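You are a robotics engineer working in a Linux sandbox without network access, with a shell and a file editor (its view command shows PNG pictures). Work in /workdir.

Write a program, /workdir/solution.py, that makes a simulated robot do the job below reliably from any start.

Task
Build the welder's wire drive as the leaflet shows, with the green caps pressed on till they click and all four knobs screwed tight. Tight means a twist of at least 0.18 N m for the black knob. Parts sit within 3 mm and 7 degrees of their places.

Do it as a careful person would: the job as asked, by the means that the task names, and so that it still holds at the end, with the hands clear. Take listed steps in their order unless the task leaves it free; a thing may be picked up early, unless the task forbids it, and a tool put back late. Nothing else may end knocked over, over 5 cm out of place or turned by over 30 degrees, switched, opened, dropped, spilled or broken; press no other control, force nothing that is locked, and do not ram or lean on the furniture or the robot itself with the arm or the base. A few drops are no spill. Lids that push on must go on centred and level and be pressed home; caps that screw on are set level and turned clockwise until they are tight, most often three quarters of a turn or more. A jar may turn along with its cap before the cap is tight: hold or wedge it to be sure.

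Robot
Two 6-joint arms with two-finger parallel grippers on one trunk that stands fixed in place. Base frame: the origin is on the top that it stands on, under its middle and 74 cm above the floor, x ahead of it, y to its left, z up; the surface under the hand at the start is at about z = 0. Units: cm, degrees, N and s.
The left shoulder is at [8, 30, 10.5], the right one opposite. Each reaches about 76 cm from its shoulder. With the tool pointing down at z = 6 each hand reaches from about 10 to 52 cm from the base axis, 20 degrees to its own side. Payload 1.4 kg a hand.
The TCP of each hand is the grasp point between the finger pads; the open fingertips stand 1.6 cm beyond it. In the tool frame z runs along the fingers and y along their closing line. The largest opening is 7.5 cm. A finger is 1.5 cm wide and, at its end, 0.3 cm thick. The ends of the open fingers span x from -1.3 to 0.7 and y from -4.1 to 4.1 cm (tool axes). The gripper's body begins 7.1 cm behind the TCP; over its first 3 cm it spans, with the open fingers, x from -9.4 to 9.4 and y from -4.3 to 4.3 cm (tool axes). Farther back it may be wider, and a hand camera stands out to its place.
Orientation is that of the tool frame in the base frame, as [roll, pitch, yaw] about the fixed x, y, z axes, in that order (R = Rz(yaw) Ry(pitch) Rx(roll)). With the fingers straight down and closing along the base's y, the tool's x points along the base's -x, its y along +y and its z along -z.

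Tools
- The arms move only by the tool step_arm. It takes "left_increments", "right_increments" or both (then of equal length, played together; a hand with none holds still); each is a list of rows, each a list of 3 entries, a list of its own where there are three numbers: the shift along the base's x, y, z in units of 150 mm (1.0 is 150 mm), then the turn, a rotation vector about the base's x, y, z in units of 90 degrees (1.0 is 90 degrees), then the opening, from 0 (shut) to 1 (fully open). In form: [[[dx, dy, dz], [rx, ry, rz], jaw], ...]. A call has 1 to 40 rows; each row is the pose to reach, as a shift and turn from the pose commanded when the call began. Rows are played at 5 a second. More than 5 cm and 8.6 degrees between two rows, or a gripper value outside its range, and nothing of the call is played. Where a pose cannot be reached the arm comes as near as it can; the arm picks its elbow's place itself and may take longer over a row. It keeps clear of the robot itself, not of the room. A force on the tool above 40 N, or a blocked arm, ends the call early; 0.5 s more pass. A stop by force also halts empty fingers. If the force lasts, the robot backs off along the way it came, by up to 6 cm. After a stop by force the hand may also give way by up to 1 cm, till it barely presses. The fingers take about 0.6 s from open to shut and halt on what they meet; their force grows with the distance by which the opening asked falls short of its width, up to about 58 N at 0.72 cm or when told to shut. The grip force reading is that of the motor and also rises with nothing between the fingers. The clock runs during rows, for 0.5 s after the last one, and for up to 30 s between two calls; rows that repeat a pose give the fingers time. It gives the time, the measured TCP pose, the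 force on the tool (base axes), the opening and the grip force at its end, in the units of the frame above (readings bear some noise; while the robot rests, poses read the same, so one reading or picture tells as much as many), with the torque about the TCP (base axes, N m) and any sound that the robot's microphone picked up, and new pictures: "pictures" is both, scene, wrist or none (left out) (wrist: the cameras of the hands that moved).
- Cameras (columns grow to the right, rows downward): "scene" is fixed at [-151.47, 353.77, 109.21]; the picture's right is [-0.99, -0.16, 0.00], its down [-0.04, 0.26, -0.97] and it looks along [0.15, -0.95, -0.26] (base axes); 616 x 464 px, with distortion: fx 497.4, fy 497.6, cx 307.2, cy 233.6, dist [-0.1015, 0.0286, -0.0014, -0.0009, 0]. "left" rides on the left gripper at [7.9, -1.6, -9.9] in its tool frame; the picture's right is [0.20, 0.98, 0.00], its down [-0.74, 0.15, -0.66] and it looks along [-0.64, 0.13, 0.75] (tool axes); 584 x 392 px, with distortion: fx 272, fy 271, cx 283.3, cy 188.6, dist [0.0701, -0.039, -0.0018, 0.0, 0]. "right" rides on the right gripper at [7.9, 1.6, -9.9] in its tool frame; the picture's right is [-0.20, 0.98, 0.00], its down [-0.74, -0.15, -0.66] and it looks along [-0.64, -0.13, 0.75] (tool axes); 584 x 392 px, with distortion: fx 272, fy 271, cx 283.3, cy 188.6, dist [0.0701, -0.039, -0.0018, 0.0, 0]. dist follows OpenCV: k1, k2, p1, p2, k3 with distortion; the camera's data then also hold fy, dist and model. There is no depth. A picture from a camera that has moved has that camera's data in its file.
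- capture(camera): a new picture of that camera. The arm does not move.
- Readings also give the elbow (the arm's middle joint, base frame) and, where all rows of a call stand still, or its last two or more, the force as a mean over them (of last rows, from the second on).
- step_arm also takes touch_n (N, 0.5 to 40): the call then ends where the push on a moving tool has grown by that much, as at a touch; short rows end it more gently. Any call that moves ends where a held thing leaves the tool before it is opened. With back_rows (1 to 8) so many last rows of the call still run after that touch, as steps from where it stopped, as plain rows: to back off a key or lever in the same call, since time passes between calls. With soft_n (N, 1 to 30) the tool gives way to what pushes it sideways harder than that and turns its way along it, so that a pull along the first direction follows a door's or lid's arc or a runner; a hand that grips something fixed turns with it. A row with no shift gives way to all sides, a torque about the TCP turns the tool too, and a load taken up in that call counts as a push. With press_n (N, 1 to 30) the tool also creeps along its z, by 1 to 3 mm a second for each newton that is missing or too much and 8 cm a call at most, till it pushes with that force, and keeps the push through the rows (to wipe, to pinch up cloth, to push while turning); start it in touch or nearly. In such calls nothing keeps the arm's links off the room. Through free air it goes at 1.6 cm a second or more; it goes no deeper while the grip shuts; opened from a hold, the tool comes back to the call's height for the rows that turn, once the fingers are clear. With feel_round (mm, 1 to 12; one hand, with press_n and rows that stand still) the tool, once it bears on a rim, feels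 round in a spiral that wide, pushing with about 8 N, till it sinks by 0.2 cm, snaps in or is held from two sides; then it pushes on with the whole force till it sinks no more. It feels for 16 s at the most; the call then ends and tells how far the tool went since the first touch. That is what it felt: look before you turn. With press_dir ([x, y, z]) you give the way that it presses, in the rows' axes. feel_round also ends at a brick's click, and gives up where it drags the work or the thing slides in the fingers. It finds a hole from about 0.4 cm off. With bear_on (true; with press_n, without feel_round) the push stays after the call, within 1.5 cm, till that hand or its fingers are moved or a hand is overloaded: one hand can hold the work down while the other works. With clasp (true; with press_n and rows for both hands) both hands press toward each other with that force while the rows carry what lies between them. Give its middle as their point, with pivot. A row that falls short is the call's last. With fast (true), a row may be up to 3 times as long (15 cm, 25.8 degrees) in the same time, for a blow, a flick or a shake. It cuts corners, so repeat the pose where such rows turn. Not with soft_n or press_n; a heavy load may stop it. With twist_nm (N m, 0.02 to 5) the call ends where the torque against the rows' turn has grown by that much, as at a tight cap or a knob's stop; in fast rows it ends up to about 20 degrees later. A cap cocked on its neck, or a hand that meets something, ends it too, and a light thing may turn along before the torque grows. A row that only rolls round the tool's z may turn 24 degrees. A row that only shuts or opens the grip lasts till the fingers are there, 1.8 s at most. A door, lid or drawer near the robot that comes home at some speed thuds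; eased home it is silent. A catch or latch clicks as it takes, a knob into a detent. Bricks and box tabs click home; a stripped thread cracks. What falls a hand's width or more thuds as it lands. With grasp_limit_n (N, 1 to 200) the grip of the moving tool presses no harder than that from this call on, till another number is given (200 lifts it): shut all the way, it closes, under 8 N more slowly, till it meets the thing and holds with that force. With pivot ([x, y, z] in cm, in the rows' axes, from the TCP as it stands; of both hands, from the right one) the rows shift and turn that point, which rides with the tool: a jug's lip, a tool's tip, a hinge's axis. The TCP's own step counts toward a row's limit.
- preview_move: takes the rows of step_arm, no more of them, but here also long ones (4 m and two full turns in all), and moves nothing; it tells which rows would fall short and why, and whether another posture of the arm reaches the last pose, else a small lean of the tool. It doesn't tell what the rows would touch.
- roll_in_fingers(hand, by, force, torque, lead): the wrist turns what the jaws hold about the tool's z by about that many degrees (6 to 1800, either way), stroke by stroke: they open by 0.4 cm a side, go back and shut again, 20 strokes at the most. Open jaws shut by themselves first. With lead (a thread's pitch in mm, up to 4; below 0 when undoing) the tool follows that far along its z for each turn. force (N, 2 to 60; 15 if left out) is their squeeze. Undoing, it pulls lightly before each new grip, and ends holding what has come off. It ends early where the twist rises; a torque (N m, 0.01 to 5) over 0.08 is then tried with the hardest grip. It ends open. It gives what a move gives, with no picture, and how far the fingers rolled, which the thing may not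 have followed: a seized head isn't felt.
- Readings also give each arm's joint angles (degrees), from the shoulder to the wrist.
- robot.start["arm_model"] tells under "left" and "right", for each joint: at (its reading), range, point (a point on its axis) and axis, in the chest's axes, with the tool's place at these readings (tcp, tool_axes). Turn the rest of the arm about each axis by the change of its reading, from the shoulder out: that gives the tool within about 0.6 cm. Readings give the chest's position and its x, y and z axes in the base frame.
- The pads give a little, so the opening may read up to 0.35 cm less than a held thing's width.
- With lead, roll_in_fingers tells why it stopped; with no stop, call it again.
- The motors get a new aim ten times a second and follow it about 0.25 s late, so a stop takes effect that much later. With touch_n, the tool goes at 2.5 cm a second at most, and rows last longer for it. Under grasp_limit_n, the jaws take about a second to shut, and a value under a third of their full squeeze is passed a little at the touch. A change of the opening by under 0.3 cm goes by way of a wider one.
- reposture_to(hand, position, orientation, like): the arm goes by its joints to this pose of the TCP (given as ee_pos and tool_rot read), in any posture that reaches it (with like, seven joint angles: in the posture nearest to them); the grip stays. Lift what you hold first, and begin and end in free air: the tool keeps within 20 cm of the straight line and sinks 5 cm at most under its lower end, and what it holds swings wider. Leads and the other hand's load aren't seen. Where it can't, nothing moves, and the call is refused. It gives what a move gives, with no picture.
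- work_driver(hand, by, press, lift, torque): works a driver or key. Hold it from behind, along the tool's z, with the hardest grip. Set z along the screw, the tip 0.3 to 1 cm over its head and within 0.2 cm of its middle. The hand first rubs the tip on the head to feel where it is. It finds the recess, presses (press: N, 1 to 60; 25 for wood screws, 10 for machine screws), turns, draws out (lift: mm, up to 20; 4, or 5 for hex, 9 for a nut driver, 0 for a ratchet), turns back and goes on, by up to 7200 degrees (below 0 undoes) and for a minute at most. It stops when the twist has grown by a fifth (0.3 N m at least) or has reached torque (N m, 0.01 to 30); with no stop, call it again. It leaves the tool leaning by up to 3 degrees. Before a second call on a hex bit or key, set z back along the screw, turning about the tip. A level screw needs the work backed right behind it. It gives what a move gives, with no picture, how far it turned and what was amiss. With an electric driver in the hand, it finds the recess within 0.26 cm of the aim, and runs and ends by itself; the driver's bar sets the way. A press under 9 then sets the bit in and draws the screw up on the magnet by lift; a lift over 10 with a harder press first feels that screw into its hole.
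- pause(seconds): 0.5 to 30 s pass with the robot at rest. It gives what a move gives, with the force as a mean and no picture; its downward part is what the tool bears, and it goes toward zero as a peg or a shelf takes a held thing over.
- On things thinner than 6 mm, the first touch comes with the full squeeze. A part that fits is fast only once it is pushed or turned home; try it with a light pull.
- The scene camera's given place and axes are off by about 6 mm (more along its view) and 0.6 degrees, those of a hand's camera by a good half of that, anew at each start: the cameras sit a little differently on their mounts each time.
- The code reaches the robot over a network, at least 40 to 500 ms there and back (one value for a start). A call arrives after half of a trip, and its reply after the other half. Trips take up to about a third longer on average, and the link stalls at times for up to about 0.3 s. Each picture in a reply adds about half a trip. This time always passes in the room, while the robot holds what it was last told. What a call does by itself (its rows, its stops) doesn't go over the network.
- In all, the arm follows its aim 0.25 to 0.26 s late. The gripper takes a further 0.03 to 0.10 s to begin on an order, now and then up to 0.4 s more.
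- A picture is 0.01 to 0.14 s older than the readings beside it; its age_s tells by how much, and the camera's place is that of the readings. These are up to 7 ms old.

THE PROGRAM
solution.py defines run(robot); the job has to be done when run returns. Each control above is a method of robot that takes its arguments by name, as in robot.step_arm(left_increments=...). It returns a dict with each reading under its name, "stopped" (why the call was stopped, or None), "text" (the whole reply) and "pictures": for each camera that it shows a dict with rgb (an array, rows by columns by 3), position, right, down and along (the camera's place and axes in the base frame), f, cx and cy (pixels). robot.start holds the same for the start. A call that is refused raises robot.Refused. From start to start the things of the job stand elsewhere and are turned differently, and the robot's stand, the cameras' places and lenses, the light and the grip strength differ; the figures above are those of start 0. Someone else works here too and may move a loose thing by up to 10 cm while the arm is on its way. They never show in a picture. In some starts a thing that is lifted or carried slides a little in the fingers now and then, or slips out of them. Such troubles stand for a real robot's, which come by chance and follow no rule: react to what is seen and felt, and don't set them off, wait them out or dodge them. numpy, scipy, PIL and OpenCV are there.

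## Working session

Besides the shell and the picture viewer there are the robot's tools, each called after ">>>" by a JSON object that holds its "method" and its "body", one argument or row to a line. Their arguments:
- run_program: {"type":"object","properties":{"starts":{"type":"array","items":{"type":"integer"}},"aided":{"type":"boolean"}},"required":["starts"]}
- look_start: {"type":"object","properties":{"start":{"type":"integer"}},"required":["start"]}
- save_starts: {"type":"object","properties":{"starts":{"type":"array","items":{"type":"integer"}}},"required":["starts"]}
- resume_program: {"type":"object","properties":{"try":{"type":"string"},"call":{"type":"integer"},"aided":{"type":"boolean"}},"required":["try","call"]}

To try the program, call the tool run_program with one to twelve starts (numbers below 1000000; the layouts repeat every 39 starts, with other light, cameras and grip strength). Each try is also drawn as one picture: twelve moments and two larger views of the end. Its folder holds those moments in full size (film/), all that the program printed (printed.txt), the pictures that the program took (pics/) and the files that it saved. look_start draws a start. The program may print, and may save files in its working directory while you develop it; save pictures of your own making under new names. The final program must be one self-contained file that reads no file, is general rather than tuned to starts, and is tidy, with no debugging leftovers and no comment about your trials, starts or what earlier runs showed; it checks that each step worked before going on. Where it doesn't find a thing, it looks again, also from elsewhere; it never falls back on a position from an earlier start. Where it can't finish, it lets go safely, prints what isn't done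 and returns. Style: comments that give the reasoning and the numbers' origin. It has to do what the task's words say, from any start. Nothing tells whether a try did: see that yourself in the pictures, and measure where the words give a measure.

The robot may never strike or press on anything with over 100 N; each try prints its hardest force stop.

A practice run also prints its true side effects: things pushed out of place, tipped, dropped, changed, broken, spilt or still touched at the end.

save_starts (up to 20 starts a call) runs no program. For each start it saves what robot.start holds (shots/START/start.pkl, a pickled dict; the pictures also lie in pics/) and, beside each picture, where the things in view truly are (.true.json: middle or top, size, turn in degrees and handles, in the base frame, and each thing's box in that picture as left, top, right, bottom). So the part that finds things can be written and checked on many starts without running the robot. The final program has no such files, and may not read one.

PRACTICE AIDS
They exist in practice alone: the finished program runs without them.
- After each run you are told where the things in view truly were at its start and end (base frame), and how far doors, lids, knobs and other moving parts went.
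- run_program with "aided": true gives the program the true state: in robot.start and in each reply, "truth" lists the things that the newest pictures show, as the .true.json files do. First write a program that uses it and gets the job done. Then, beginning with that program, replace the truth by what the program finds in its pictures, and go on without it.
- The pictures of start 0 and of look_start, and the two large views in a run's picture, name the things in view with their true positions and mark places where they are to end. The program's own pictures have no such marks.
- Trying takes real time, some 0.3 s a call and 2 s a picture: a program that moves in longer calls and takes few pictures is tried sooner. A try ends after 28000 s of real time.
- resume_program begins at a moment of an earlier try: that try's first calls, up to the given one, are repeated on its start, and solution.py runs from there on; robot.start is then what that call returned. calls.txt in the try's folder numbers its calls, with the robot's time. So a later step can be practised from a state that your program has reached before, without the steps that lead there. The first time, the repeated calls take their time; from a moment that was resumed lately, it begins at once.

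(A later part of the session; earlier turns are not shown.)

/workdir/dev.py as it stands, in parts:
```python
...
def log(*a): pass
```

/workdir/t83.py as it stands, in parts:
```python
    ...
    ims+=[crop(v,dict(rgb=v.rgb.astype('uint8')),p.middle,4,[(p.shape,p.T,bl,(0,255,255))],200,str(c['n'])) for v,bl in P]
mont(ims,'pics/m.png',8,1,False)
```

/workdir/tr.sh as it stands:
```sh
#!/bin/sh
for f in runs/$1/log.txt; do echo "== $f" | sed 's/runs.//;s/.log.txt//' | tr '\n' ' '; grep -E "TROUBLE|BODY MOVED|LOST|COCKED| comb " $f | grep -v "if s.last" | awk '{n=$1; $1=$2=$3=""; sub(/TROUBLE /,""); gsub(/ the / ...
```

>>> {"method": "run_program", "body": {
  "starts": [199,200,203,205,207,209,211,212,213,214,215,217]
}}

```text
start 199: the program ran to its end; ended at 2172 s after 1257 calls; force stops 0; side effects: none; picture: runs/048_start199/film.png
truly, at the start (base frame, cm): white drive gear middle [28.9, -8.7, 1.5], turned 82.0 degrees; grooved steel roller middle [29.5, 5.7, 0.6], turned -20.0 degrees; red tensioner middle [37.8, -8.4, 1.9], turned 165.0 degrees; white drive gear middle [29.6, -74.9, 0.6], turned 146.0 degrees; grooved steel roller middle [31.1, -64.0, 1.5], turned -145.0 degrees; blue pressure arm middle [23.4, -51.1, 2.6], turned 163.0 degrees; black pressure roller middle [45.2, -71.8, 1.1], turned 177.0 degrees; yellow wire guide middle [38.6, -73.6, 1.4], turned -129.0 degrees; brass pinion middle [47.5, 2.0, 1.8], turned 95.0 degrees; orange middle guide middle [46.1, -61.9, 2.3], turned -174.0 degrees; black knob middle [49.2, -29.6, 0.9], turned -178.0 degrees; green axle cap middle [45.4, -67.0, 1.6], turned 173.0 degrees; black knob middle [23.0, -76.3, 0.9], turned -17.0 degrees; drive parts board middle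 [34.6, -60.0, 0.5], turned -87.0 degrees; contact tip box middle [53.5, 20.0, 1.4], turned -90.0 degrees; orange spatter blanket middle [24.5, 38.9, 2.3], its own corners [[22.6, 40.0, 0.1], [19.7, 25.6, 2.7], [24.0, 37.9, 6.7], [31.9, 54.5, 0.6]], 24% lying open
truly, at the end (base frame, cm): brass pinion middle [26.8, -35.1, 7.4], turned 19.0 degrees; wire drive body middle [33.5, -35.0, 4.9], turned -90.0 degrees; orange spatter blanket middle [24.5, 38.9, 2.3], its own corners [[22.6, 40.0, 0.1], [19.7, 25.6, 2.7], [24.0, 37.9, 6.7], [31.9, 54.5, 0.6]], 24% lying open; leaflet middle [62.9, -34.2, 13.3], turned -91.0 degrees
truly, parts that move: brown carton back bottom flap turns from 90 (shut) to 0 (open) degrees: 0 at the start, 0 to 0 on the way, 0 at the end; brown carton back wall turns from 90 (shut) to 0 (open) degrees: 178 at the start, 178 to 178 on the way, 178 at the end; brown carton front bottom flap turns from 90 (shut) to 0 (open) degrees: 0 at the start, 0 to 0 on the way, 0 at the end; brown carton left bottom flap turns from 90 (shut) to 0 (open) degrees: 0 at the start, 0 to 0 on the way, 0 at the end; brown carton back top flap turns from 90 (shut) to 0 (open) degrees: 0 at the start, 0 to 0 on the way, 0 at the end; brown carton left wall turns from 90 (shut) to 0 (open) degrees: 2 at the start, 2 to 2 on the way, 2 at the end; brown carton left top flap turns from 90 (shut) to 0 (open) degrees: 0 at the start, 0 to 0 on the way, 0 at the end
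ALL DONE

start 200: the program ran to its end; ended at 1684 s after 1162 calls; force stops 0; side effects: none; picture: runs/048_start200/film.png
truly, at the start (base frame, cm): blue pressure arm middle [15.8, 5.6, 1.7], turned 130.0 degrees; yellow wire guide middle [18.8, -41.3, 1.4], turned 29.0 degrees; grooved steel roller middle [22.6, -75.2, 0.6], turned 120.0 degrees; blue pressure arm middle [46.6, -57.1, 2.6], turned 148.0 degrees; red tensioner middle [49.8, -67.3, 1.4], turned -55.0 degrees; yellow wire guide middle [21.7, -65.0, 2.3], turned -135.0 degrees; orange middle guide middle [21.9, -50.9, 2.3], turned -113.0 degrees; black knob middle [47.8, -29.6, 0.9], turned -177.0 degrees; green axle cap middle [31.1, -46.2, 0.7], turned -174.0 degrees; black knob middle [47.0, -74.3, 0.9], turned -98.0 degrees; black knob middle [23.8, -58.2, 1.8], turned -177.0 degrees; drive parts board middle [34.5, -60.0, 0.5], turned -90.0 degrees; contact tip box middle [53.5, 20.0, 1.4], turned -90.0 degrees; orange spatter blanket middle [24.5, 38.9, 2.3], its own corners [[22.6, 40.0, 0.1], [19.7, 25.6, 2.7], [24.0, 37.9, 6.7], [31.9, 54.5, 0.6]], 24% lying open; gas nozzle box middle [61.5, 20.0, 1.8], turned -90.0 degrees; blanket weight middle [32.4, 58.5, 2.3], turned -90.0 degrees
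truly, at the end (base frame, cm): wire drive body middle [33.5, -35.0, 4.9], turned -90.0 degrees; orange spatter blanket middle [24.5, 38.9, 2.3], its own corners [[22.6, 40.0, 0.1], [19.7, 25.6, 2.7], [24.0, 37.9, 6.7], [31.9, 54.5, 0.6]], 24% lying open; leaflet middle [62.3, -33.0, 13.3], turned -90.0 degrees
truly, parts that move: brown carton left wall turns from 90 (shut) to 0 (open) degrees: 2 at the start, 2 to 2 on the way, 2 at the end; brown carton left bottom flap turns from 90 (shut) to 0 (open) degrees: 0 at the start, 0 to 0 on the way, 0 at the end; brown carton left top flap turns from 90 (shut) to 0 (open) degrees: 0 at the start, 0 to 0 on the way, 0 at the end; brown carton back top flap turns from 90 (shut) to 0 (open) degrees: 0 at the start, 0 to 0 on the way, 0 at the end; brown carton back wall turns from 90 (shut) to 0 (open) degrees: 178 at the start, 178 to 178 on the way, 178 at the end; brown carton back bottom flap turns from 90 (shut) to 0 (open) degrees: 0 at the start, 0 to 0 on the way, 0 at the end
ALL DONE

start 203: the program ran to its end; ended at 2052 s after 1324 calls; force stops 0; side effects: none; picture: runs/048_start203/film.png
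truly, at the start (base frame, cm): white drive gear middle [28.6, 18.9, 1.5], turned -164.0 degrees; grooved steel roller middle [39.3, 15.0, 1.5], turned 39.0 degrees; blue pressure arm middle [18.1, 39.2, 1.7], turned 101.0 degrees; black pressure roller middle [40.5, 40.7, 0.6], turned 135.0 degrees; yellow wire guide middle [30.7, 39.9, 1.4], turned 169.0 degrees; white drive gear middle [51.7, -39.2, 0.6], turned -8.0 degrees; grooved steel roller middle [47.2, -15.1, 1.5], turned -89.0 degrees; black pressure roller middle [30.0, -37.8, 0.6], turned -73.0 degrees; brass pinion middle [37.2, 32.1, 2.1], turned 116.0 degrees; orange middle guide middle [41.9, -37.4, 0.6], turned 179.0 degrees; green axle cap middle [47.6, 14.1, 1.6], turned 14.0 degrees; green axle cap middle [46.2, -6.6, 0.7], turned 97.0 degrees; drive parts board middle [34.5, 25.0, 0.5], turned -90.0 degrees; drive parts board middle [34.5, -25.0, 0.5], turned -90.0 degrees; red tape gun middle [50.9, -50.0, 2.9], turned 0.0 degrees; contact tip box middle [53.5, 55.0, 1.4], turned -90.0 degrees
truly, at the end (base frame, cm): white drive gear middle [29.3, 3.5, 6.8], turned -150.0 degrees; grooved steel roller middle [29.3, 3.6, 8.0], turned -52.0 degrees; blue pressure arm middle [34.3, 6.0, 7.9], turned -121.0 degrees; red tensioner middle [36.8, -3.6, 7.2], turned -91.0 degrees; black pressure roller middle [32.8, 3.5, 8.0], turned 45.0 degrees; grooved steel roller middle [29.3, -3.7, 8.0], turned 117.0 degrees; blue pressure arm middle [34.4, -6.0, 7.9], turned 120.0 degrees; red tensioner middle [36.8, 3.6, 7.2], turned -89.0 degrees; black pressure roller middle [33.0, -3.5, 8.0], turned 11.0 degrees; yellow wire guide middle [31.2, 7.6, 7.6], turned -90.0 degrees; brass pinion middle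 [26.7, 0.0, 7.4], turned 62.0 degrees; orange middle guide middle [31.2, 0.0, 7.6], turned -91.0 degrees; green axle cap middle [32.9, 3.5, 9.4], turned 10.0 degrees; black knob middle [35.7, 8.2, 9.5], turned 35.0 degrees; black knob middle [35.7, -8.2, 9.5], turned -100.0 degrees; black knob middle [29.3, -3.6, 9.6], turned -31.0 degrees
ALL DONE

start 205: the program ran to its end; ended at 1825 s after 1105 calls; force stops 0; side effects: none; picture: runs/048_start205/film.png
truly, at the start (base frame, cm): grooved steel roller middle [15.3, 5.4, 0.6], turned 63.0 degrees; blue pressure arm middle [42.4, 3.6, 2.6], turned -105.0 degrees; yellow wire guide middle [46.8, -14.5, 1.4], turned -63.0 degrees; white drive gear middle [48.2, -25.3, 0.6], turned 40.0 degrees; grooved steel roller middle [31.6, -48.9, 1.5], turned -93.0 degrees; blue pressure arm middle [51.4, -36.1, 1.0], turned -83.0 degrees; red tensioner middle [42.1, -52.2, 1.3], turned -104.0 degrees; brass pinion middle [47.5, 21.8, 1.9], turned -101.0 degrees; orange middle guide middle [30.6, -40.5, 2.3], turned 45.0 degrees; black knob middle [36.8, 26.3, 0.9], turned 62.0 degrees; green axle cap middle [37.9, -39.7, 1.6], turned 75.0 degrees; drive parts board middle [34.5, -40.0, 0.5], turned -90.0 degrees; wire drive body middle [33.5, -15.0, 4.9], turned -90.0 degrees; contact tip box middle [53.5, 40.0, 1.4], turned -90.0 degrees; drive parts board middle [34.5, 10.0, 0.5], turned -90.0 degrees; gas nozzle box middle [61.5, 40.0, 1.8], turned -90.0 degrees
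truly, at the end (base frame, cm): white drive gear middle [29.3, -11.5, 6.8], turned -105.0 degrees; grooved steel roller middle [29.3, -11.4, 8.0], turned 3.0 degrees; blue pressure arm middle [34.3, -8.9, 7.9], turned -123.0 degrees; red tensioner middle [36.8, -18.6, 7.2], turned -91.0 degrees; black pressure roller middle [32.7, -11.3, 8.0], turned 134.0 degrees; yellow wire guide middle [31.2, -7.4, 7.6], turned -92.0 degrees; grooved steel roller middle [29.3, -18.7, 8.0], turned -40.0 degrees; blue pressure arm middle [34.2, -21.0, 7.9], turned 125.0 degrees; red tensioner middle [36.8, -11.5, 7.2], turned -90.0 degrees; black pressure roller middle [32.6, -18.7, 8.0], turned -18.0 degrees; yellow wire guide middle [31.2, -22.6, 7.6], turned 91.0 degrees; brass pinion middle [26.8, -15.0, 7.4], turned 135.0 degrees; orange middle guide middle [31.1, -15.0, 7.6], turned 90.0 degrees; green axle cap middle [32.7, -11.3, 9.4], turned 25.0 degrees; black knob middle [29.3, -18.6, 9.6], turned -45.0 degrees; black knob middle [35.7, -6.8, 9.5], turned 139.0 degrees
truly, parts that move: brown carton left bottom flap turns from 90 (shut) to 0 (open) degrees: 0 at the start, 0 to 0 on the way, 0 at the end; brown carton front bottom flap turns from 90 (shut) to 0 (open) degrees: 0 at the start, 0 to 0 on the way, 0 at the end; brown carton back bottom flap turns from 90 (shut) to 0 (open) degrees: 0 at the start, 0 to 0 on the way, 0 at the end
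ALL DONE

start 207: the program ran to its end; ended at 1709 s after 955 calls; force stops 0; side effects: none; picture: runs/048_start207/film.png
truly, at the start (base frame, cm): white drive gear middle [37.6, -4.1, 1.5], turned 71.0 degrees; grooved steel roller middle [24.9, 6.5, 0.6], turned -33.0 degrees; blue pressure arm middle [43.6, -14.6, 2.6], turned -4.0 degrees; red tensioner middle [49.7, -8.5, 1.2], turned 112.0 degrees; yellow wire guide middle [45.1, -21.1, 2.3], turned -135.0 degrees; blue pressure arm middle [46.0, -57.9, 2.6], turned -172.0 degrees; brass pinion middle [17.5, 4.0, 1.2], turned -33.0 degrees; orange middle guide middle [48.2, -53.2, 2.3], turned -84.0 degrees; black knob middle [46.4, 6.8, 0.9], turned 121.0 degrees; black knob middle [48.7, -36.4, 0.9], turned 98.0 degrees; wire drive body middle [33.5, -35.0, 4.9], turned -90.0 degrees; contact tip box middle [53.5, 20.0, 1.4], turned -90.0 degrees; orange spatter blanket middle [24.5, 38.9, 2.3], its own corners [[22.6, 40.0, 0.1], [19.7, 25.6, 2.7], [24.0, 37.9, 6.7], [31.9, 54.5, 0.6]], 24% lying open; leaflet middle [62.5, -35.0, 13.3], turned -90.0 degrees; drive parts board middle [34.5, -10.0, 0.5], turned -90.0 degrees; gas nozzle box middle [61.5, 20.0, 1.8], turned -90.0 degrees
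truly, at the end (base frame, cm): brass pinion middle [26.7, -35.0, 7.4], turned -138.0 degrees; wire drive body middle [33.5, -35.0, 4.9], turned -90.0 degrees; orange spatter blanket middle [24.5, 38.9, 2.3], its own corners [[22.6, 40.0, 0.1], [19.7, 25.6, 2.7], [24.0, 37.9, 6.7], [31.9, 54.5, 0.6]], 24% lying open; leaflet middle [62.5, -35.0, 13.3], turned -90.0 degrees
truly, parts that move: brown carton back wall turns from 90 (shut) to 0 (open) degrees: 178 at the start, 178 to 178 on the way, 178 at the end; brown carton back bottom flap turns from 90 (shut) to 0 (open) degrees: 0 at the start, 0 to 0 on the way, 0 at the end; brown carton back top flap turns from 90 (shut) to 0 (open) degrees: 0 at the start, 0 to 0 on the way, 0 at the end; brown carton left top flap turns from 90 (shut) to 0 (open) degrees: 0 at the start, 0 to 0 on the way, 0 at the end; brown carton left wall turns from 90 (shut) to 0 (open) degrees: 2 at the start, 2 to 2 on the way, 2 at the end; brown carton front bottom flap turns from 90 (shut) to 0 (open) degrees: 0 at the start, 0 to 0 on the way, 0 at the end; brown carton left bottom flap turns from 90 (shut) to 0 (open) degrees: 0 at the start, 0 to 0 on the way, 0 at the end
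ALL DONE

start 209: the program ran to its end; ended at 2114 s after 1060 calls; force stops 0; side effects: none; picture: runs/048_start209/film.png
truly, at the start (base frame, cm): white drive gear middle [48.4, 27.3, 0.6], turned -19.0 degrees; blue pressure arm middle [30.7, 23.9, 2.1], turned -117.0 degrees; red tensioner middle [43.7, 7.8, 1.9], turned 146.0 degrees; green axle cap middle [46.0, -10.9, 0.7], turned -146.0 degrees; black knob middle [38.3, -39.6, 1.8], turned 1.0 degrees; drive parts board middle [34.5, -40.0, 0.5], turned -90.0 degrees; wire drive body middle [33.5, -15.0, 4.9], turned -90.0 degrees; contact tip box middle [53.5, 40.0, 1.4], turned -90.0 degrees; drive parts board middle [34.5, 10.0, 0.5], turned -90.0 degrees; gas nozzle box middle [61.5, 40.0, 1.8], turned -90.0 degrees; leaflet middle [62.0, -14.3, 13.3], turned -93.0 degrees; drive roller box middle [69.5, 40.0, 1.6], turned -90.0 degrees; orange spatter blanket middle [24.5, 58.9, 2.3], its own corners [[22.6, 60.0, 0.1], [19.7, 45.6, 2.7], [24.0, 57.9, 6.7], [31.9, 74.5, 0.6]], 24% lying open; red tape gun middle [50.9, -65.0, 2.9], turned 0.0 degrees
truly, at the end (base frame, cm): white drive gear middle [29.3, -18.6, 6.8], turned 119.0 degrees; grooved steel roller middle [29.3, -11.4, 8.0], turned -134.0 degrees; blue pressure arm middle [34.3, -8.9, 7.9], turned -125.0 degrees; red tensioner middle [36.9, -11.4, 7.2], turned -90.0 degrees; black pressure roller middle [32.6, -11.2, 8.0], turned 45.0 degrees; yellow wire guide middle [31.2, -22.6, 7.6], turned 90.0 degrees; white drive gear middle [29.3, -11.3, 6.8], turned -120.0 degrees; grooved steel roller middle [29.3, -18.6, 8.0], turned -11.0 degrees; blue pressure arm middle [34.3, -21.0, 7.9], turned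 123.0 degrees; red tensioner middle [36.8, -18.6, 7.2], turned -91.0 degrees; black pressure roller middle [32.7, -18.6, 8.0], turned 52.0 degrees; yellow wire guide middle [31.2, -7.5, 7.6], turned -90.0 degrees; brass pinion middle [26.8, -15.1, 7.4], turned 3.0 degrees; orange middle guide middle [31.2, -15.0, 7.6], turned -90.0 degrees; green axle cap middle [32.6, -11.2, 9.4], turned 178.0 degrees; black knob middle [35.7, -6.8, 9.5], turned -130.0 degrees
ALL DONE

start 211: the program ran to its end; ended at 2203 s after 1152 calls; force stops 0; side effects: none; picture: runs/048_start211/film.png
truly, at the start (base frame, cm): white drive gear middle [18.0, -15.5, 0.6], turned -83.0 degrees; grooved steel roller middle [25.4, 1.5, 1.5], turned -17.0 degrees; blue pressure arm middle [17.4, 9.0, 2.1], turned -161.0 degrees; red tensioner middle [36.8, 7.9, 1.9], turned 39.0 degrees; black pressure roller middle [48.1, 7.9, 1.5], turned 105.0 degrees; yellow wire guide middle [16.4, -6.2, 1.4], turned 23.0 degrees; white drive gear middle [34.6, -30.8, 1.5], turned -8.0 degrees; grooved steel roller middle [21.0, -50.3, 1.4], turned -124.0 degrees; blue pressure arm middle [31.7, -40.5, 2.6], turned 155.0 degrees; red tensioner middle [51.4, -49.2, 1.3], turned -81.0 degrees; black pressure roller middle [39.5, -41.6, 1.5], turned 11.0 degrees; brass pinion middle [24.1, 24.7, 1.2], turned -53.0 degrees; orange middle guide middle [46.9, -15.4, 1.4], turned 12.0 degrees; green axle cap middle [38.9, 13.0, 1.6], turned 176.0 degrees; black knob middle [58.8, 12.4, 0.9], turned 15.0 degrees; black knob middle [26.1, 14.8, 1.8], turned 6.0 degrees
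truly, at the end (base frame, cm): white drive gear middle [29.2, -18.7, 6.8], turned 59.0 degrees; grooved steel roller middle [29.2, -11.4, 8.0], turned -46.0 degrees; blue pressure arm middle [34.2, -8.9, 7.9], turned -126.0 degrees; red tensioner middle [36.8, -11.4, 7.2], turned -91.0 degrees; black pressure roller middle [32.5, -11.2, 8.0], turned -10.0 degrees; yellow wire guide middle [31.2, -7.4, 7.6], turned -90.0 degrees; white drive gear middle [29.2, -11.4, 6.8], turned 134.0 degrees; grooved steel roller middle [29.2, -18.6, 8.0], turned 21.0 degrees; blue pressure arm middle [34.2, -21.0, 7.9], turned 125.0 degrees; red tensioner middle [36.8, -18.6, 7.2], turned -91.0 degrees; black pressure roller middle [32.5, -18.7, 8.0], turned 31.0 degrees; yellow wire guide middle [31.2, -22.6, 7.6], turned 90.0 degrees; brass pinion middle [26.8, -15.1, 7.4], turned -118.0 degrees; orange middle guide middle [31.2, -15.0, 7.6], turned -90.0 degrees; green axle cap middle [32.6, -11.3, 9.4], turned -178.0 degrees; black knob middle [29.3, -11.4, 9.6], turned -73.0 degrees
ALL DONE

start 212: the program ran to its end; ended at 2064 s after 1250 calls; force stops 0; side effects: none; picture: runs/048_start212/film.png
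truly, at the start (base frame, cm): white drive gear middle [36.8, 21.6, 1.5], turned 156.0 degrees; blue pressure arm middle [49.2, 8.6, 1.7], turned 55.0 degrees; red tensioner middle [40.8, 36.9, 1.0], turned -20.0 degrees; yellow wire guide middle [48.0, -6.0, 1.4], turned 95.0 degrees; white drive gear middle [39.0, -33.4, 1.5], turned -134.0 degrees; blue pressure arm middle [44.2, -22.6, 2.6], turned -59.0 degrees; red tensioner middle [45.3, -41.5, 1.9], turned 105.0 degrees; black pressure roller middle [35.5, -20.5, 1.5], turned 172.0 degrees; brass pinion middle [49.1, 29.7, 1.9], turned 42.0 degrees; green axle cap middle [45.3, 35.8, 0.7], turned 165.0 degrees; black knob middle [32.1, 36.0, 0.9], turned 25.0 degrees; black knob middle [49.0, -13.1, 0.9], turned -171.0 degrees; black knob middle [48.5, -37.1, 1.8], turned -29.0 degrees; drive parts board middle [35.1, -30.5, 0.5], turned -94.0 degrees; drive parts board middle [34.5, 20.0, 0.5], turned -90.0 degrees; contact tip box middle [53.5, 50.0, 1.4], turned -90.0 degrees
truly, at the end (base frame, cm): white drive gear middle [29.2, -1.4, 6.8], turned 60.0 degrees; grooved steel roller middle [29.3, -1.3, 8.0], turned -3.0 degrees; blue pressure arm middle [34.4, 1.0, 7.9], turned -121.0 degrees; red tensioner middle [36.8, -1.4, 7.2], turned -90.0 degrees; black pressure roller middle [32.9, -1.4, 8.0], turned -101.0 degrees; yellow wire guide middle [31.2, 2.6, 7.6], turned -90.0 degrees; white drive gear middle [29.4, -8.6, 6.8], turned -30.0 degrees; grooved steel roller middle [29.3, -8.5, 8.0], turned 134.0 degrees; blue pressure arm middle [34.2, -11.0, 7.9], turned 126.0 degrees; red tensioner middle [36.9, -8.6, 7.2], turned -90.0 degrees; black pressure roller middle [32.6, -8.7, 8.0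], turned -156.0 degrees; yellow wire guide middle [31.2, -12.6, 7.6], turned 90.0 degrees; brass pinion middle [26.7, -5.0, 7.4], turned -114.0 degrees; orange middle guide middle [31.2, -5.0, 7.6], turned 90.0 degrees; green axle cap middle [32.9, -1.5, 9.4], turned 120.0 degrees; black knob middle [29.3, -1.4, 9.6], turned 0.0 degrees
truly, parts that move: brown carton back bottom flap turns from 90 (shut) to 0 (open) degrees: 0 at the start, 0 to 0 on the way, 0 at the end; brown carton left bottom flap turns from 90 (shut) to 0 (open) degrees: 0 at the start, 0 to 0 on the way, 0 at the end
ALL DONE

start 213: the program ran to its end; ended at 1957 s after 1220 calls; force stops 0; side effects: none; picture: runs/048_start213/film.png
truly, at the start (base frame, cm): white drive gear middle [35.8, -9.0, 1.5], turned 76.0 degrees; blue pressure arm middle [28.4, -18.1, 2.6], turned -167.0 degrees; red tensioner middle [42.5, -16.6, 1.9], turned -145.0 degrees; white drive gear middle [18.5, -61.3, 1.1], turned -173.0 degrees; blue pressure arm middle [44.5, -51.9, 2.6], turned -117.0 degrees; black knob middle [48.6, -27.6, 0.9], turned -82.0 degrees; wire drive body middle [33.5, -35.0, 4.9], turned -90.0 degrees; contact tip box middle [53.5, 20.0, 1.4], turned -90.0 degrees; orange spatter blanket middle [24.5, 38.9, 2.3], its own corners [[22.6, 40.0, 0.1], [19.7, 25.6, 2.7], [24.0, 37.9, 6.7], [31.9, 54.5, 0.6]], 24% lying open; leaflet middle [62.5, -35.0, 13.3], turned -90.0 degrees; drive parts board middle [34.5, -10.0, 0.5], turned -90.0 degrees; gas nozzle box middle [61.5, 20.0, 1.8], turned -90.0 degrees; blanket weight middle [32.4, 58.5, 2.3], turned -90.0 degrees; drive roller box middle [69.5, 20.0, 1.6], turned -90.0 degrees; red blanket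 tray middle [58.0, 55.0, 1.5], turned -90.0 degrees; drive parts board middle [34.5, -60.0, 0.5], turned -90.0 degrees
truly, at the end (base frame, cm): wire drive body middle [33.5, -35.0, 4.9], turned -90.0 degrees; orange spatter blanket middle [24.5, 38.9, 2.3], its own corners [[22.6, 40.0, 0.1], [19.7, 25.6, 2.7], [24.0, 37.9, 6.7], [31.9, 54.5, 0.6]], 24% lying open; leaflet middle [62.5, -35.0, 13.3], turned -90.0 degrees; contact tip box middle [53.5, 20.0, 1.4], turned -90.0 degrees; drive parts board middle [34.5, -10.0, 0.5], turned -90.0 degrees
truly, parts that move: brown carton left bottom flap turns from 90 (shut) to 0 (open) degrees: 0 at the start, 0 to 0 on the way, 0 at the end; brown carton back bottom flap turns from 90 (shut) to 0 (open) degrees: 0 at the start, 0 to 0 on the way, 0 at the end; brown carton left wall turns from 90 (shut) to 0 (open) degrees: 2 at the start, 2 to 2 on the way, 2 at the end; brown carton back wall turns from 90 (shut) to 0 (open) degrees: 178 at the start, 178 to 178 on the way, 178 at the end
ALL DONE

start 214: the program ran to its end; ended at 2818 s after 1856 calls; force stops 0; side effects: none; picture: runs/048_start214/film.png
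truly, at the start (base frame, cm): white drive gear middle [35.9, 34.0, 0.6], turned 98.0 degrees; blue pressure arm middle [15.0, 29.8, 1.7], turned 96.0 degrees; red tensioner middle [42.7, 36.9, 1.0], turned -159.0 degrees; yellow wire guide middle [44.6, 11.2, 2.3], turned 116.0 degrees; grooved steel roller middle [32.5, -21.3, 1.5], turned -73.0 degrees; red tensioner middle [47.0, -21.5, 1.9], turned -23.0 degrees; black pressure roller middle [52.4, -38.5, 0.6], turned -168.0 degrees; brass pinion middle [49.1, 25.4, 1.9], turned 148.0 degrees; green axle cap middle [46.1, -8.7, 0.7], turned 129.0 degrees; black knob middle [35.3, -28.5, 1.8], turned 178.0 degrees; black knob middle [48.6, -44.6, 0.9], turned 42.0 degrees; drive parts board middle [34.5, -30.0, 0.5], turned -90.0 degrees; drive parts board middle [34.5, 20.0, 0.5], turned -90.0 degrees; contact tip box middle [53.5, 50.0, 1.4], turned -90.0 degrees; wire drive body middle [33.5, -5.0, 4.9], turned -90.0 degrees; red tape gun middle [50.9, -55.0, 2.9], turned 0.0 degrees
truly, at the end (base frame, cm): white drive gear middle [29.3, -1.4, 6.8], turned 45.0 degrees; grooved steel roller middle [29.4, -1.4, 8.0], turned -107.0 degrees; blue pressure arm middle [34.4, 1.1, 7.9], turned -122.0 degrees; red tensioner middle [36.9, -1.4, 7.2], turned -89.0 degrees; black pressure roller middle [32.8, -1.3, 8.0], turned -146.0 degrees; yellow wire guide middle [31.2, 2.6, 7.6], turned -92.0 degrees; brass pinion middle [26.8, -5.0, 7.4], turned 69.0 degrees; orange middle guide middle [31.2, -5.0, 7.6], turned -90.0 degrees; black knob middle [29.3, -1.4, 9.6], turned 61.0 degrees; black knob middle [35.7, 3.2, 9.5], turned 8.0 degrees; green axle cap middle [32.9, -1.4, 9.4], turned 5.0 degrees;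 drive parts board middle [34.5, -30.0, 0.5], turned -90.0 degrees; drive parts board middle [34.5, 20.0, 0.5], turned -90.0 degrees
truly, parts that move: brown carton back wall turns from 90 (shut) to 0 (open) degrees: 178 at the start, 178 to 178 on the way, 178 at the end; brown carton left bottom flap turns from 90 (shut) to 0 (open) degrees: 0 at the start, 0 to 0 on the way, 0 at the end; brown carton back bottom flap turns from 90 (shut) to 0 (open) degrees: 0 at the start, 0 to 0 on the way, 0 at the end; brown carton left wall turns from 90 (shut) to 0 (open) degrees: 2 at the start, 2 to 2 on the way, 2 at the end
ALL DONE

start 215: the program ran to its end; ended at 1877 s after 1236 calls; force stops 0; side effects: none; picture: runs/048_start215/film.png
truly, at the start (base frame, cm): grooved steel roller middle [37.3, -16.1, 1.5], turned 21.0 degrees; blue pressure arm middle [48.1, -26.4, 1.7], turned 135.0 degrees; red tensioner middle [24.1, 0.3, 1.9], turned 87.0 degrees; black pressure roller middle [45.1, -10.7, 1.5], turned 43.0 degrees; blue pressure arm middle [39.1, -53.2, 2.6], turned 23.0 degrees; brass pinion middle [41.8, 6.0, 1.2], turned -87.0 degrees; green axle cap middle [51.9, -60.5, 0.7], turned -135.0 degrees; black knob middle [48.4, -33.2, 0.9], turned -130.0 degrees; wire drive body middle [33.5, -35.0, 4.9], turned -90.0 degrees; contact tip box middle [53.5, 20.0, 1.4], turned -90.0 degrees; orange spatter blanket middle [24.5, 38.9, 2.3], its own corners [[22.6, 40.0, 0.1], [19.7, 25.6, 2.7], [24.0, 37.9, 6.7], [31.9, 54.5, 0.6]], 24% lying open; leaflet middle [62.5, -35.0, 13.3], turned -90.0 degrees; drive parts board middle [34.4, -9.6, 0.5], turned -87.0 degrees; gas nozzle box middle [61.5, 20.0, 1.8], turned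 -90.0 degrees; blanket weight middle [32.4, 58.5, 2.3], turned -90.0 degrees; drive roller box middle [69.5, 20.0, 1.6], turned -90.0 degrees
truly, at the end (base frame, cm): brass pinion middle [26.9, -35.0, 7.4], turned -150.0 degrees; wire drive body middle [33.5, -35.0, 4.9], turned -90.0 degrees; orange spatter blanket middle [24.5, 38.9, 2.3], its own corners [[22.6, 40.0, 0.1], [19.7, 25.6, 2.7], [24.0, 37.9, 6.7], [31.9, 54.5, 0.6]], 24% lying open
truly, parts that move: brown carton back wall turns from 90 (shut) to 0 (open) degrees: 178 at the start, 178 to 178 on the way, 178 at the end; brown carton back top flap turns from 90 (shut) to 0 (open) degrees: 0 at the start, 0 to 0 on the way, 0 at the end; brown carton left wall turns from 90 (shut) to 0 (open) degrees: 2 at the start, 2 to 2 on the way, 2 at the end; brown carton back bottom flap turns from 90 (shut) to 0 (open) degrees: 0 at the start, 0 to 0 on the way, 0 at the end; brown carton left top flap turns from 90 (shut) to 0 (open) degrees: 0 at the start, 0 to 0 on the way, 0 at the end; brown carton front bottom flap turns from 90 (shut) to 0 (open) degrees: 0 at the start, 0 to 0 on the way, 0 at the end; brown carton left bottom flap turns from 90 (shut) to 0 (open) degrees: 0 at the start, 0 to 0 on the way, 0 at the end
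ALL DONE

start 217: the program ran to its end; ended at 2030 s after 1165 calls; force stops 0; side effects: none; picture: runs/048_start217/film.png
truly, at the start (base frame, cm): white drive gear middle [37.3, 35.1, 0.6], turned -82.0 degrees; grooved steel roller middle [40.4, 26.2, 1.5], turned 117.0 degrees; blue pressure arm middle [50.5, 35.9, 1.7], turned -41.0 degrees; black pressure roller middle [46.6, 17.0, 1.5], turned 29.0 degrees; blue pressure arm middle [44.4, -44.9, 1.7], turned 14.0 degrees; black pressure roller middle [48.9, -16.0, 0.6], turned -106.0 degrees; yellow wire guide middle [53.4, -37.3, 1.4], turned 139.0 degrees; brass pinion middle [33.2, 22.4, 2.1], turned -116.0 degrees; green axle cap middle [37.2, 14.4, 1.6], turned -32.0 degrees; black knob middle [34.5, -40.9, 1.8], turned 75.0 degrees; drive parts board middle [34.5, -30.0, 0.5], turned -90.0 degrees; drive parts board middle [34.5, 20.0, 0.5], turned -90.0 degrees; contact tip box middle [53.5, 50.0, 1.4], turned -90.0 degrees; wire drive body middle [33.5, -5.0, 4.9], turned -90.0 degrees; red tape gun middle [50.9, -55.0, 2.9], turned 0.0 degrees; gas nozzle box middle [61.5, 50.0, 1.8], turned -90.0 degrees
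truly, at the end (base frame, cm): white drive gear middle [29.2, -1.4, 6.8], turned 75.0 degrees; grooved steel roller middle [29.2, -1.4, 8.0], turned 31.0 degrees; blue pressure arm middle [34.3, 1.1, 7.9], turned -122.0 degrees; red tensioner middle [36.7, -1.4, 7.2], turned -90.0 degrees; black pressure roller middle [32.7, -1.3, 8.0], turned 15.0 degrees; yellow wire guide middle [31.1, 2.6, 7.6], turned -90.0 degrees; white drive gear middle [29.3, -8.6, 6.8], turned -59.0 degrees; grooved steel roller middle [29.3, -8.5, 8.0], turned -164.0 degrees; blue pressure arm middle [34.3, -11.0, 7.9], turned 123.0 degrees; red tensioner middle [36.8, -8.5, 7.2], turned -90.0 degrees; black pressure roller middle [32.7, -8.7, 8.0], turned 173.0 degrees; yellow wire guide middle [31.2, -12.6, 7.6], turned 90.0 degrees; brass pinion middle [26.7, -5.0, 7.4], turned -138.0 degrees; orange middle guide middle [31.1, -5.0, 7.6], turned -90.0 degrees; green axle cap middle [32.8, -1.3, 9.4], turned -17.0 degrees; black knob middle [29.3, -8.6, 9.6], turned -117.0 degrees
truly, parts that move: brown carton back top flap turns from 90 (shut) to 0 (open) degrees: 0 at the start, 0 to 0 on the way, 0 at the end; brown carton back wall turns from 90 (shut) to 0 (open) degrees: 178 at the start, 178 to 178 on the way, 178 at the end; brown carton back bottom flap turns from 90 (shut) to 0 (open) degrees: 0 at the start, 0 to 0 on the way, 0 at the end; brown carton left wall turns from 90 (shut) to 0 (open) degrees: 2 at the start, 2 to 2 on the way, 2 at the end; brown carton left bottom flap turns from 90 (shut) to 0 (open) degrees: 0 at the start, 0 to 0 on the way, 0 at the end
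ALL DONE
```

```bash
cd /workdir; cp -r src src_048; ./tr.sh '048*' | cut -c1-170; grep -h inspect runs/048*/log.txt | awk '{print $5,$6}' | sort -k2 | head -8 | tr '\n' ';'; cat t38.py | head -20; cat t50.py; ls runs/048_start199 | grep -v state_; ls runs/048_start199/film
```

```text
== 048_start199  | 439:steel does not go in
== 048_start200  | 439:cap is not where it was
== 048_start203  | 163:arm is not where it was | 320:fingers missed yellow | 432:orange is not where it was | 566:fingers missed roller
== 048_start205  | 49:pinion is not where it was | 209:arm is not in fingers as it should be | 210:LOST arm [ 51.1 -34.79 4.73] | 320:fingers missed tensioner
== 048_start207  | 166:arm is not in fingers as it should be | 167:LOST arm [ 45.26 -57.91 5.71] | 312:yellow is not where it was
== 048_start209  | 198:arm is not where it was
== 048_start211  | 56:pinion is not in fingers as it should be | 57:LOST pinion [28.83 24.84 5.63] | 377:orange does not go in | 523:body does not show as it should
== 048_start212  | 192:fingers missed arm | 933:knob is not where it was
== 048_start213 
== 048_start214  | 198:arm is not where it was | 483:orange does not go inx2 | 825:knob does not go in
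== 048_start215 
== 048_start217 
yellow 0.47;tensioner 0.50;tensioner 0.50;yellow 0.50;orange 0.51;orange 0.51;yellow 0.51;yellow 0.51;"""t38.py RUNS : things that moved without being held, and large forces"""
from dev import *
for run in runs(*sys.argv[1:]):
    calls,_=rec(run); last={}; out=[]
    for n,c in enumerate(calls):
        for t in c[2].get('truth') or []:
            if t['name'] in NAME: continue
            key=(t['name'],round(t['centre'][1]/25+.1) if 'board' in t['name'] or 'weight' in t['name'] else 0); k=np.r_[t['centre'],(t.get('yaw') or 0)/5]
            if key in last and .25<abs(k-last[key][1]).max()<12: out.append(f"{t['name']} {last[key][0]}-{n} {k-last[key][1]}"); last[key]=(n,k)
            else: last[key]=(n,last.get(key,(0,k))[1])
    F=[(n,round(norm(c[2][h+'_wrist_force']))) for n,c in enumerate(calls) for h in ('left','right') if c[0]=='step_arm' and h+'_increments' in c[1] and norm(c[2][h+'_wrist_force'])>15]
    print(run,'; '.join(out[:8]),'F',F[:14])
import sys,glob,re
for f in sorted(glob.glob(f'runs/{sys.argv[1]}/log.txt')):
    out=None
    for l in open(f):
        w=l.split()
        if len(w)<4: continue
        if w[3]=='tighten':
            if out: print(out)
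            out=f"{f.split('/')[1][9:]}:{w[0]} {w[4][0]}{w[5]}/{w[7]}"; st=''
        elif out and w[3]=='>>': st='T' if 'torque grew' in l else 'L' if 'left the tool' in l else '?'
        elif out and w[3]=='stroke':
            if st or float(w[6])>1.3: out+=f" [{w[4]}{st or ' lag'+w[6]}]"
            st=''
        elif out and w[3]=='twist': out+=f" {w[4]}/{float(w[5]):.2f}".replace('/0.','/.')
        elif out and w[3]=='TROUBLE': out+=' TROUBLE'
    if out: print(out)
calls.txt
film
film.png
log.txt
map.png
pics
printed.txt
rec.pkl
solution.py
00_0s.png
01_59s.png
02_122s.png
03_189s.png
04_306s.png
05_479s.png
06_733s.png
07_904s.png
08_1111s.png
09_1375s.png
10_1785s.png
11_2172s.png
```

```bash
cd /workdir && cat mont.py; cat > fin.py <<'E'
"""fin.py 'RUN*' k: the last k wrist pictures of each run"""
import sys,glob,cv2,numpy as np,os
rows=[]
for d in sorted(sum([glob.glob('runs/'+p) for p in sys.argv[2:]],[])):
    F=sorted([f for f in glob.glob(d+'/pics/*.png') if 'scene' not in f],key=lambda f:int(os.path.basename(f).split('_')[0]))[-int(sys.argv[1]):]
    for f in F:
        im=np.ascontiguousarray((255*(cv2.imread(f)/255.)**.75).astype('uint8')[::-1,::-1][110:,60:524]); cv2.putText(im,d.split('start')[1],(2,16),0,.6,(0,0,255),2); rows.append(im)
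while len(rows)%4: rows.append(0*rows[0])
cv2.imwrite('pics/m.png',np.vstack([np.hstack(rows[i:i+4]) for i in range(0,len(rows),4)]))
E
ls runs/048_start199/pics | tail -4; ls runs/048_start199/pics | wc -l; python fin.py 4 048_start199 048_start200 048_start207 048_start213 048_start215
```

```text
import sys,cv2,numpy as np
def mont(files,out,cols=2,scale=1.0,flip=True,label=True):
    ims=[]
    for f in files:
        im=cv2.imread(f) if isinstance(f,str) else f
        if flip: im=im[::-1,::-1]
        im=cv2.resize(im,None,fx=scale,fy=scale,interpolation=cv2.INTER_CUBIC if scale>=1 else cv2.INTER_AREA)
        if label and isinstance(f,str): cv2.putText(im,f.split('/')[-1][:-4],(3,14),0,0.5,(0,255,255),1)
        ims.append(im)
    H=max(i.shape[0] for i in ims); W=max(i.shape[1] for i in ims)
    ims=[cv2.copyMakeBorder(i,0,H-i.shape[0],0,W-i.shape[1],0) for i in ims]
    while len(ims)%cols: ims.append(np.zeros_like(ims[0]))
    cv2.imwrite(out,np.vstack([np.hstack(ims[i:i+cols]) for i in range(0,len(ims),cols)]))
if __name__=='__main__':
    mont(sys.argv[5:],sys.argv[1],int(sys.argv[2]),float(sys.argv[3]),sys.argv[4]=='1')
977_right.json
977_right.png
979_right.json
979_right.png
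302
```

View /workdir/pics/m.png

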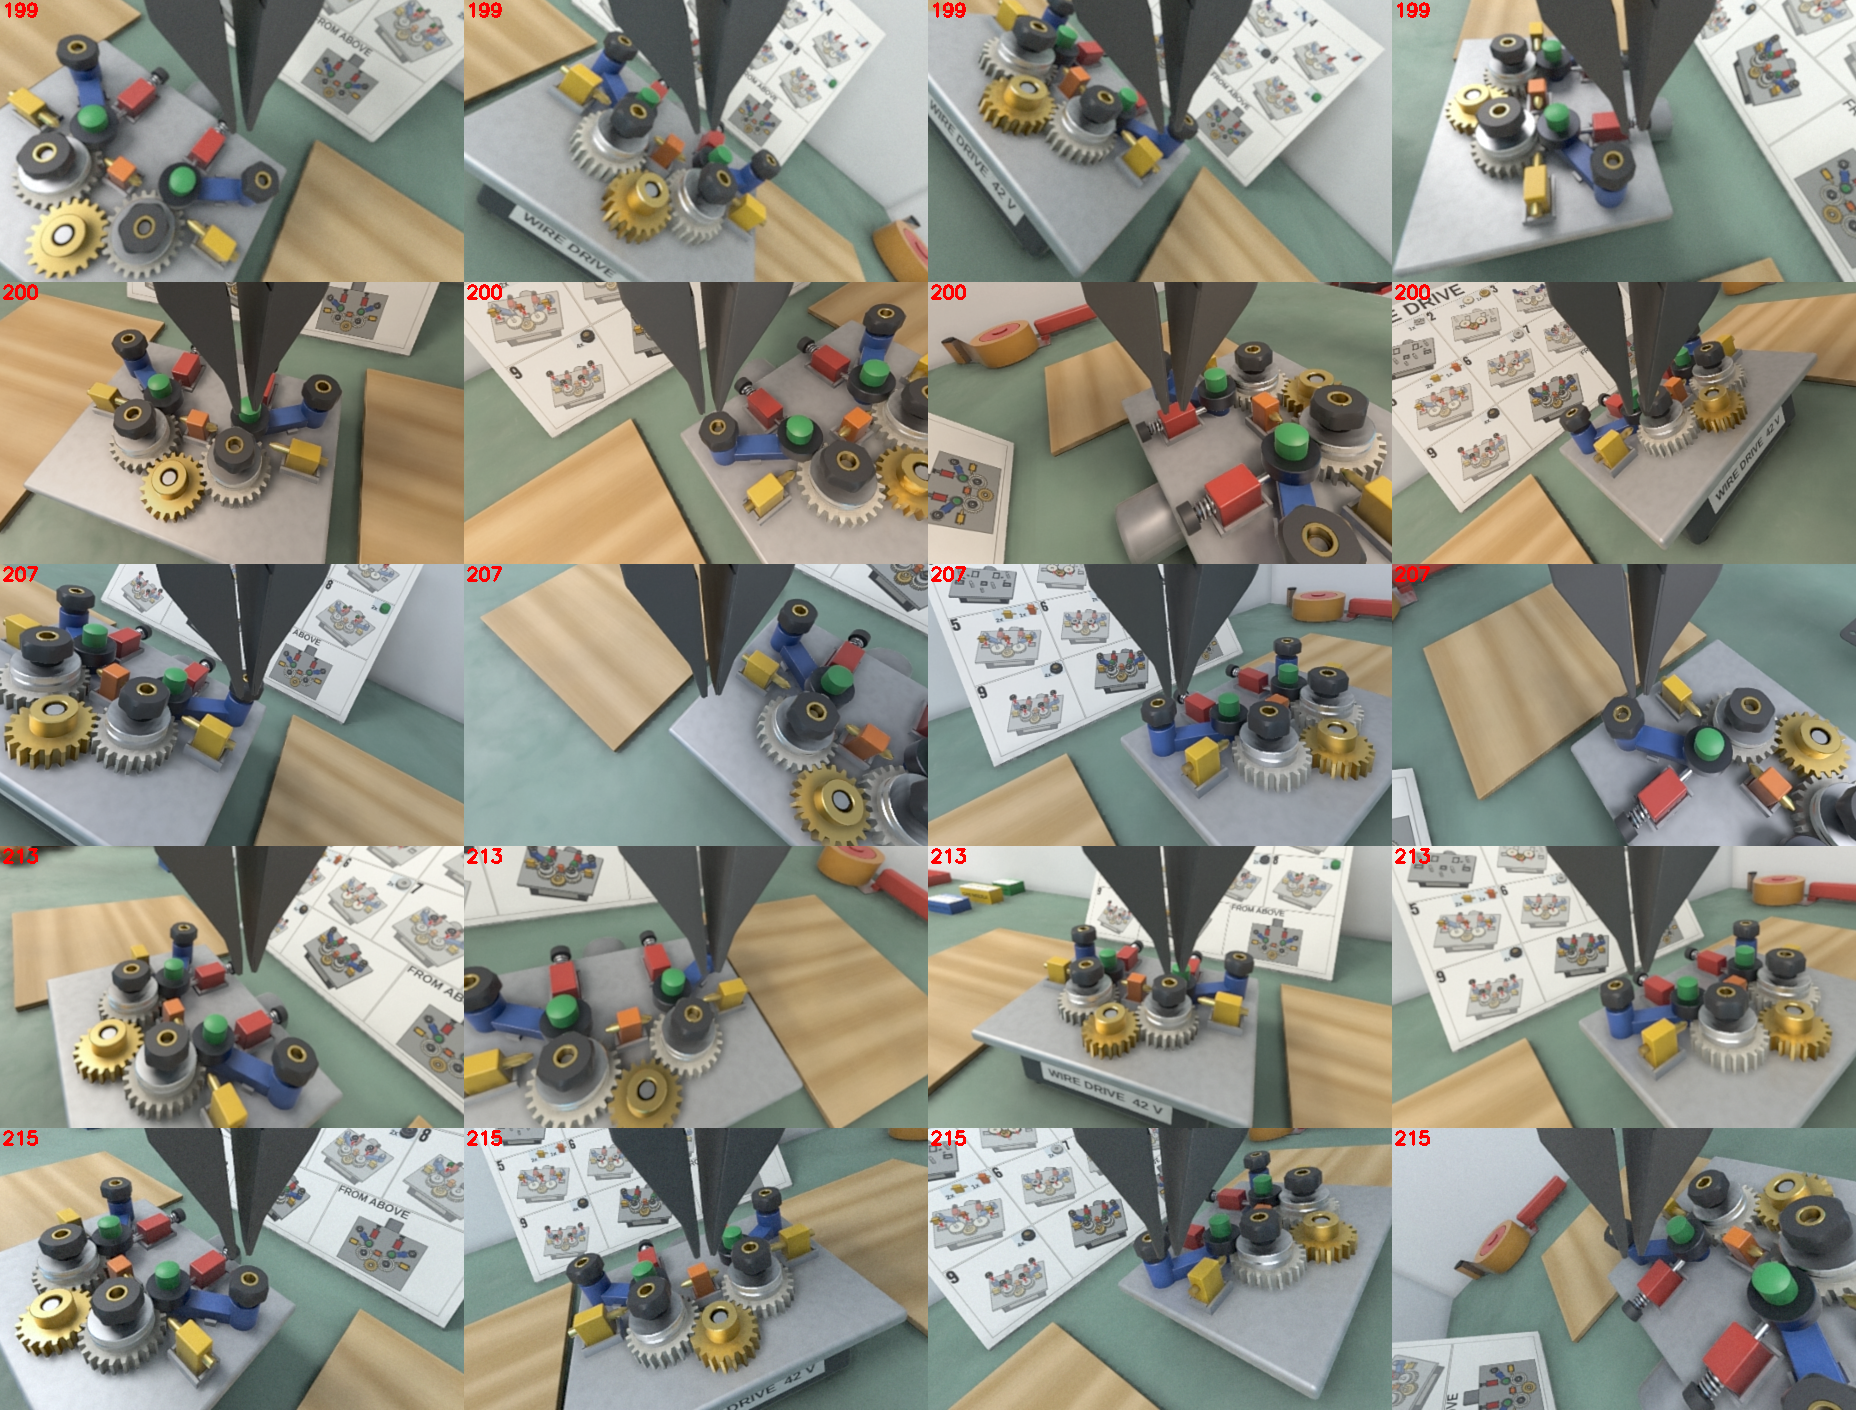

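```bash
cd /workdir && python - <<'E'
import glob,re
for f in sorted(glob.glob('runs/048*/log.txt')):
    T=open(f).read(); out=[]
    for blk in T.split(' tighten ')[1:]:
        st=re.findall(r'stroke (\S+)',blk); tw=re.findall(r'twist (\S+) (\S+)',blk)
        out.append(f"{st[-1]}t {tw[-1][0]}/{tw[-1][1]}")
    print(f[9:17],out,'clicks',len(re.findall('heard:.*(?:snap|click)',T)),'other',set(re.findall('heard: ?([^|\n]*)',T)))
E
python t38.py '048*' | cut -c1-200; cat runs/048_start199/printed.txt
```

```text
start199 ['6.04t 0.30/0.25', '6.04t 0.33/0.37', '6.07t 0.31/0.46', '6.04t 0.45/0.7'] clicks 2 other {'snap'}
start200 ['6.04t 0.35/0.44', '6.09t 0.40/0.54', '6.09t 0.30/0.33', '6.09t 0.31/0.32'] clicks 2 other {'snap'}
start203 ['6.11t 0.32/0.33', '6.11t 0.31/0.35', '6.04t 0.31/0.45', '6.11t 0.30/0.54'] clicks 2 other {'snap'}
start205 ['6.11t 0.30/0.38', '6.00t 0.33/0.5', '6.11t 0.32/0.42', '6.00t 0.34/0.47'] clicks 2 other {'snap'}
start207 ['6.11t 0.31/0.41', '6.07t 0.29/0.32', '6.07t 0.30/0.39', '6.07t 0.29/0.34'] clicks 2 other {'snap'}
start209 ['6.11t 0.32/0.39', '6.02t 0.45/0.7', '6.07t 0.45/0.64', '6.09t 0.31/0.36'] clicks 2 other {'snap'}
start211 ['6.11t 0.32/0.33', '6.11t 0.34/0.44', '6.04t 0.32/0.38', '6.07t 0.31/0.4'] clicks 2 other {'snap'}
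start212 ['6.09t 0.33/0.32', '6.00t 0.31/0.39', '6.04t 0.55/0.66', '6.11t 0.32/0.55'] clicks 2 other {'snap'}
start213 ['6.07t 0.32/0.49', '6.04t 0.35/0.39', '6.07t 0.43/0.72', '6.07t 0.30/0.3'] clicks 2 other {'snap'}
start214 ['6.13t 0.30/0.36', '6.04t 0.53/0.73', '6.07t 0.32/0.34', '6.02t 0.35/0.36'] clicks 2 other {'snap'}
start215 ['6.02t 0.29/0.34', '6.11t 0.34/0.4', '6.11t 0.32/0.25', '6.02t 0.40/0.43'] clicks 2 other {'snap'}
start217 ['6.04t 0.44/0.73', '6.11t 0.31/0.39', '6.04t 0.30/0.49', '6.07t 0.30/0.48'] clicks 2 other {'snap'}
048_start199  F []
048_start200  F []
048_start203  F [(317, 18), (318, 17)]
048_start205  F []
048_start207  F []
048_start209  F []
048_start211  F []
048_start212  F []
048_start213  F []
048_start214  F []
048_start215  F []
048_start217  F []
ALL DONE
```

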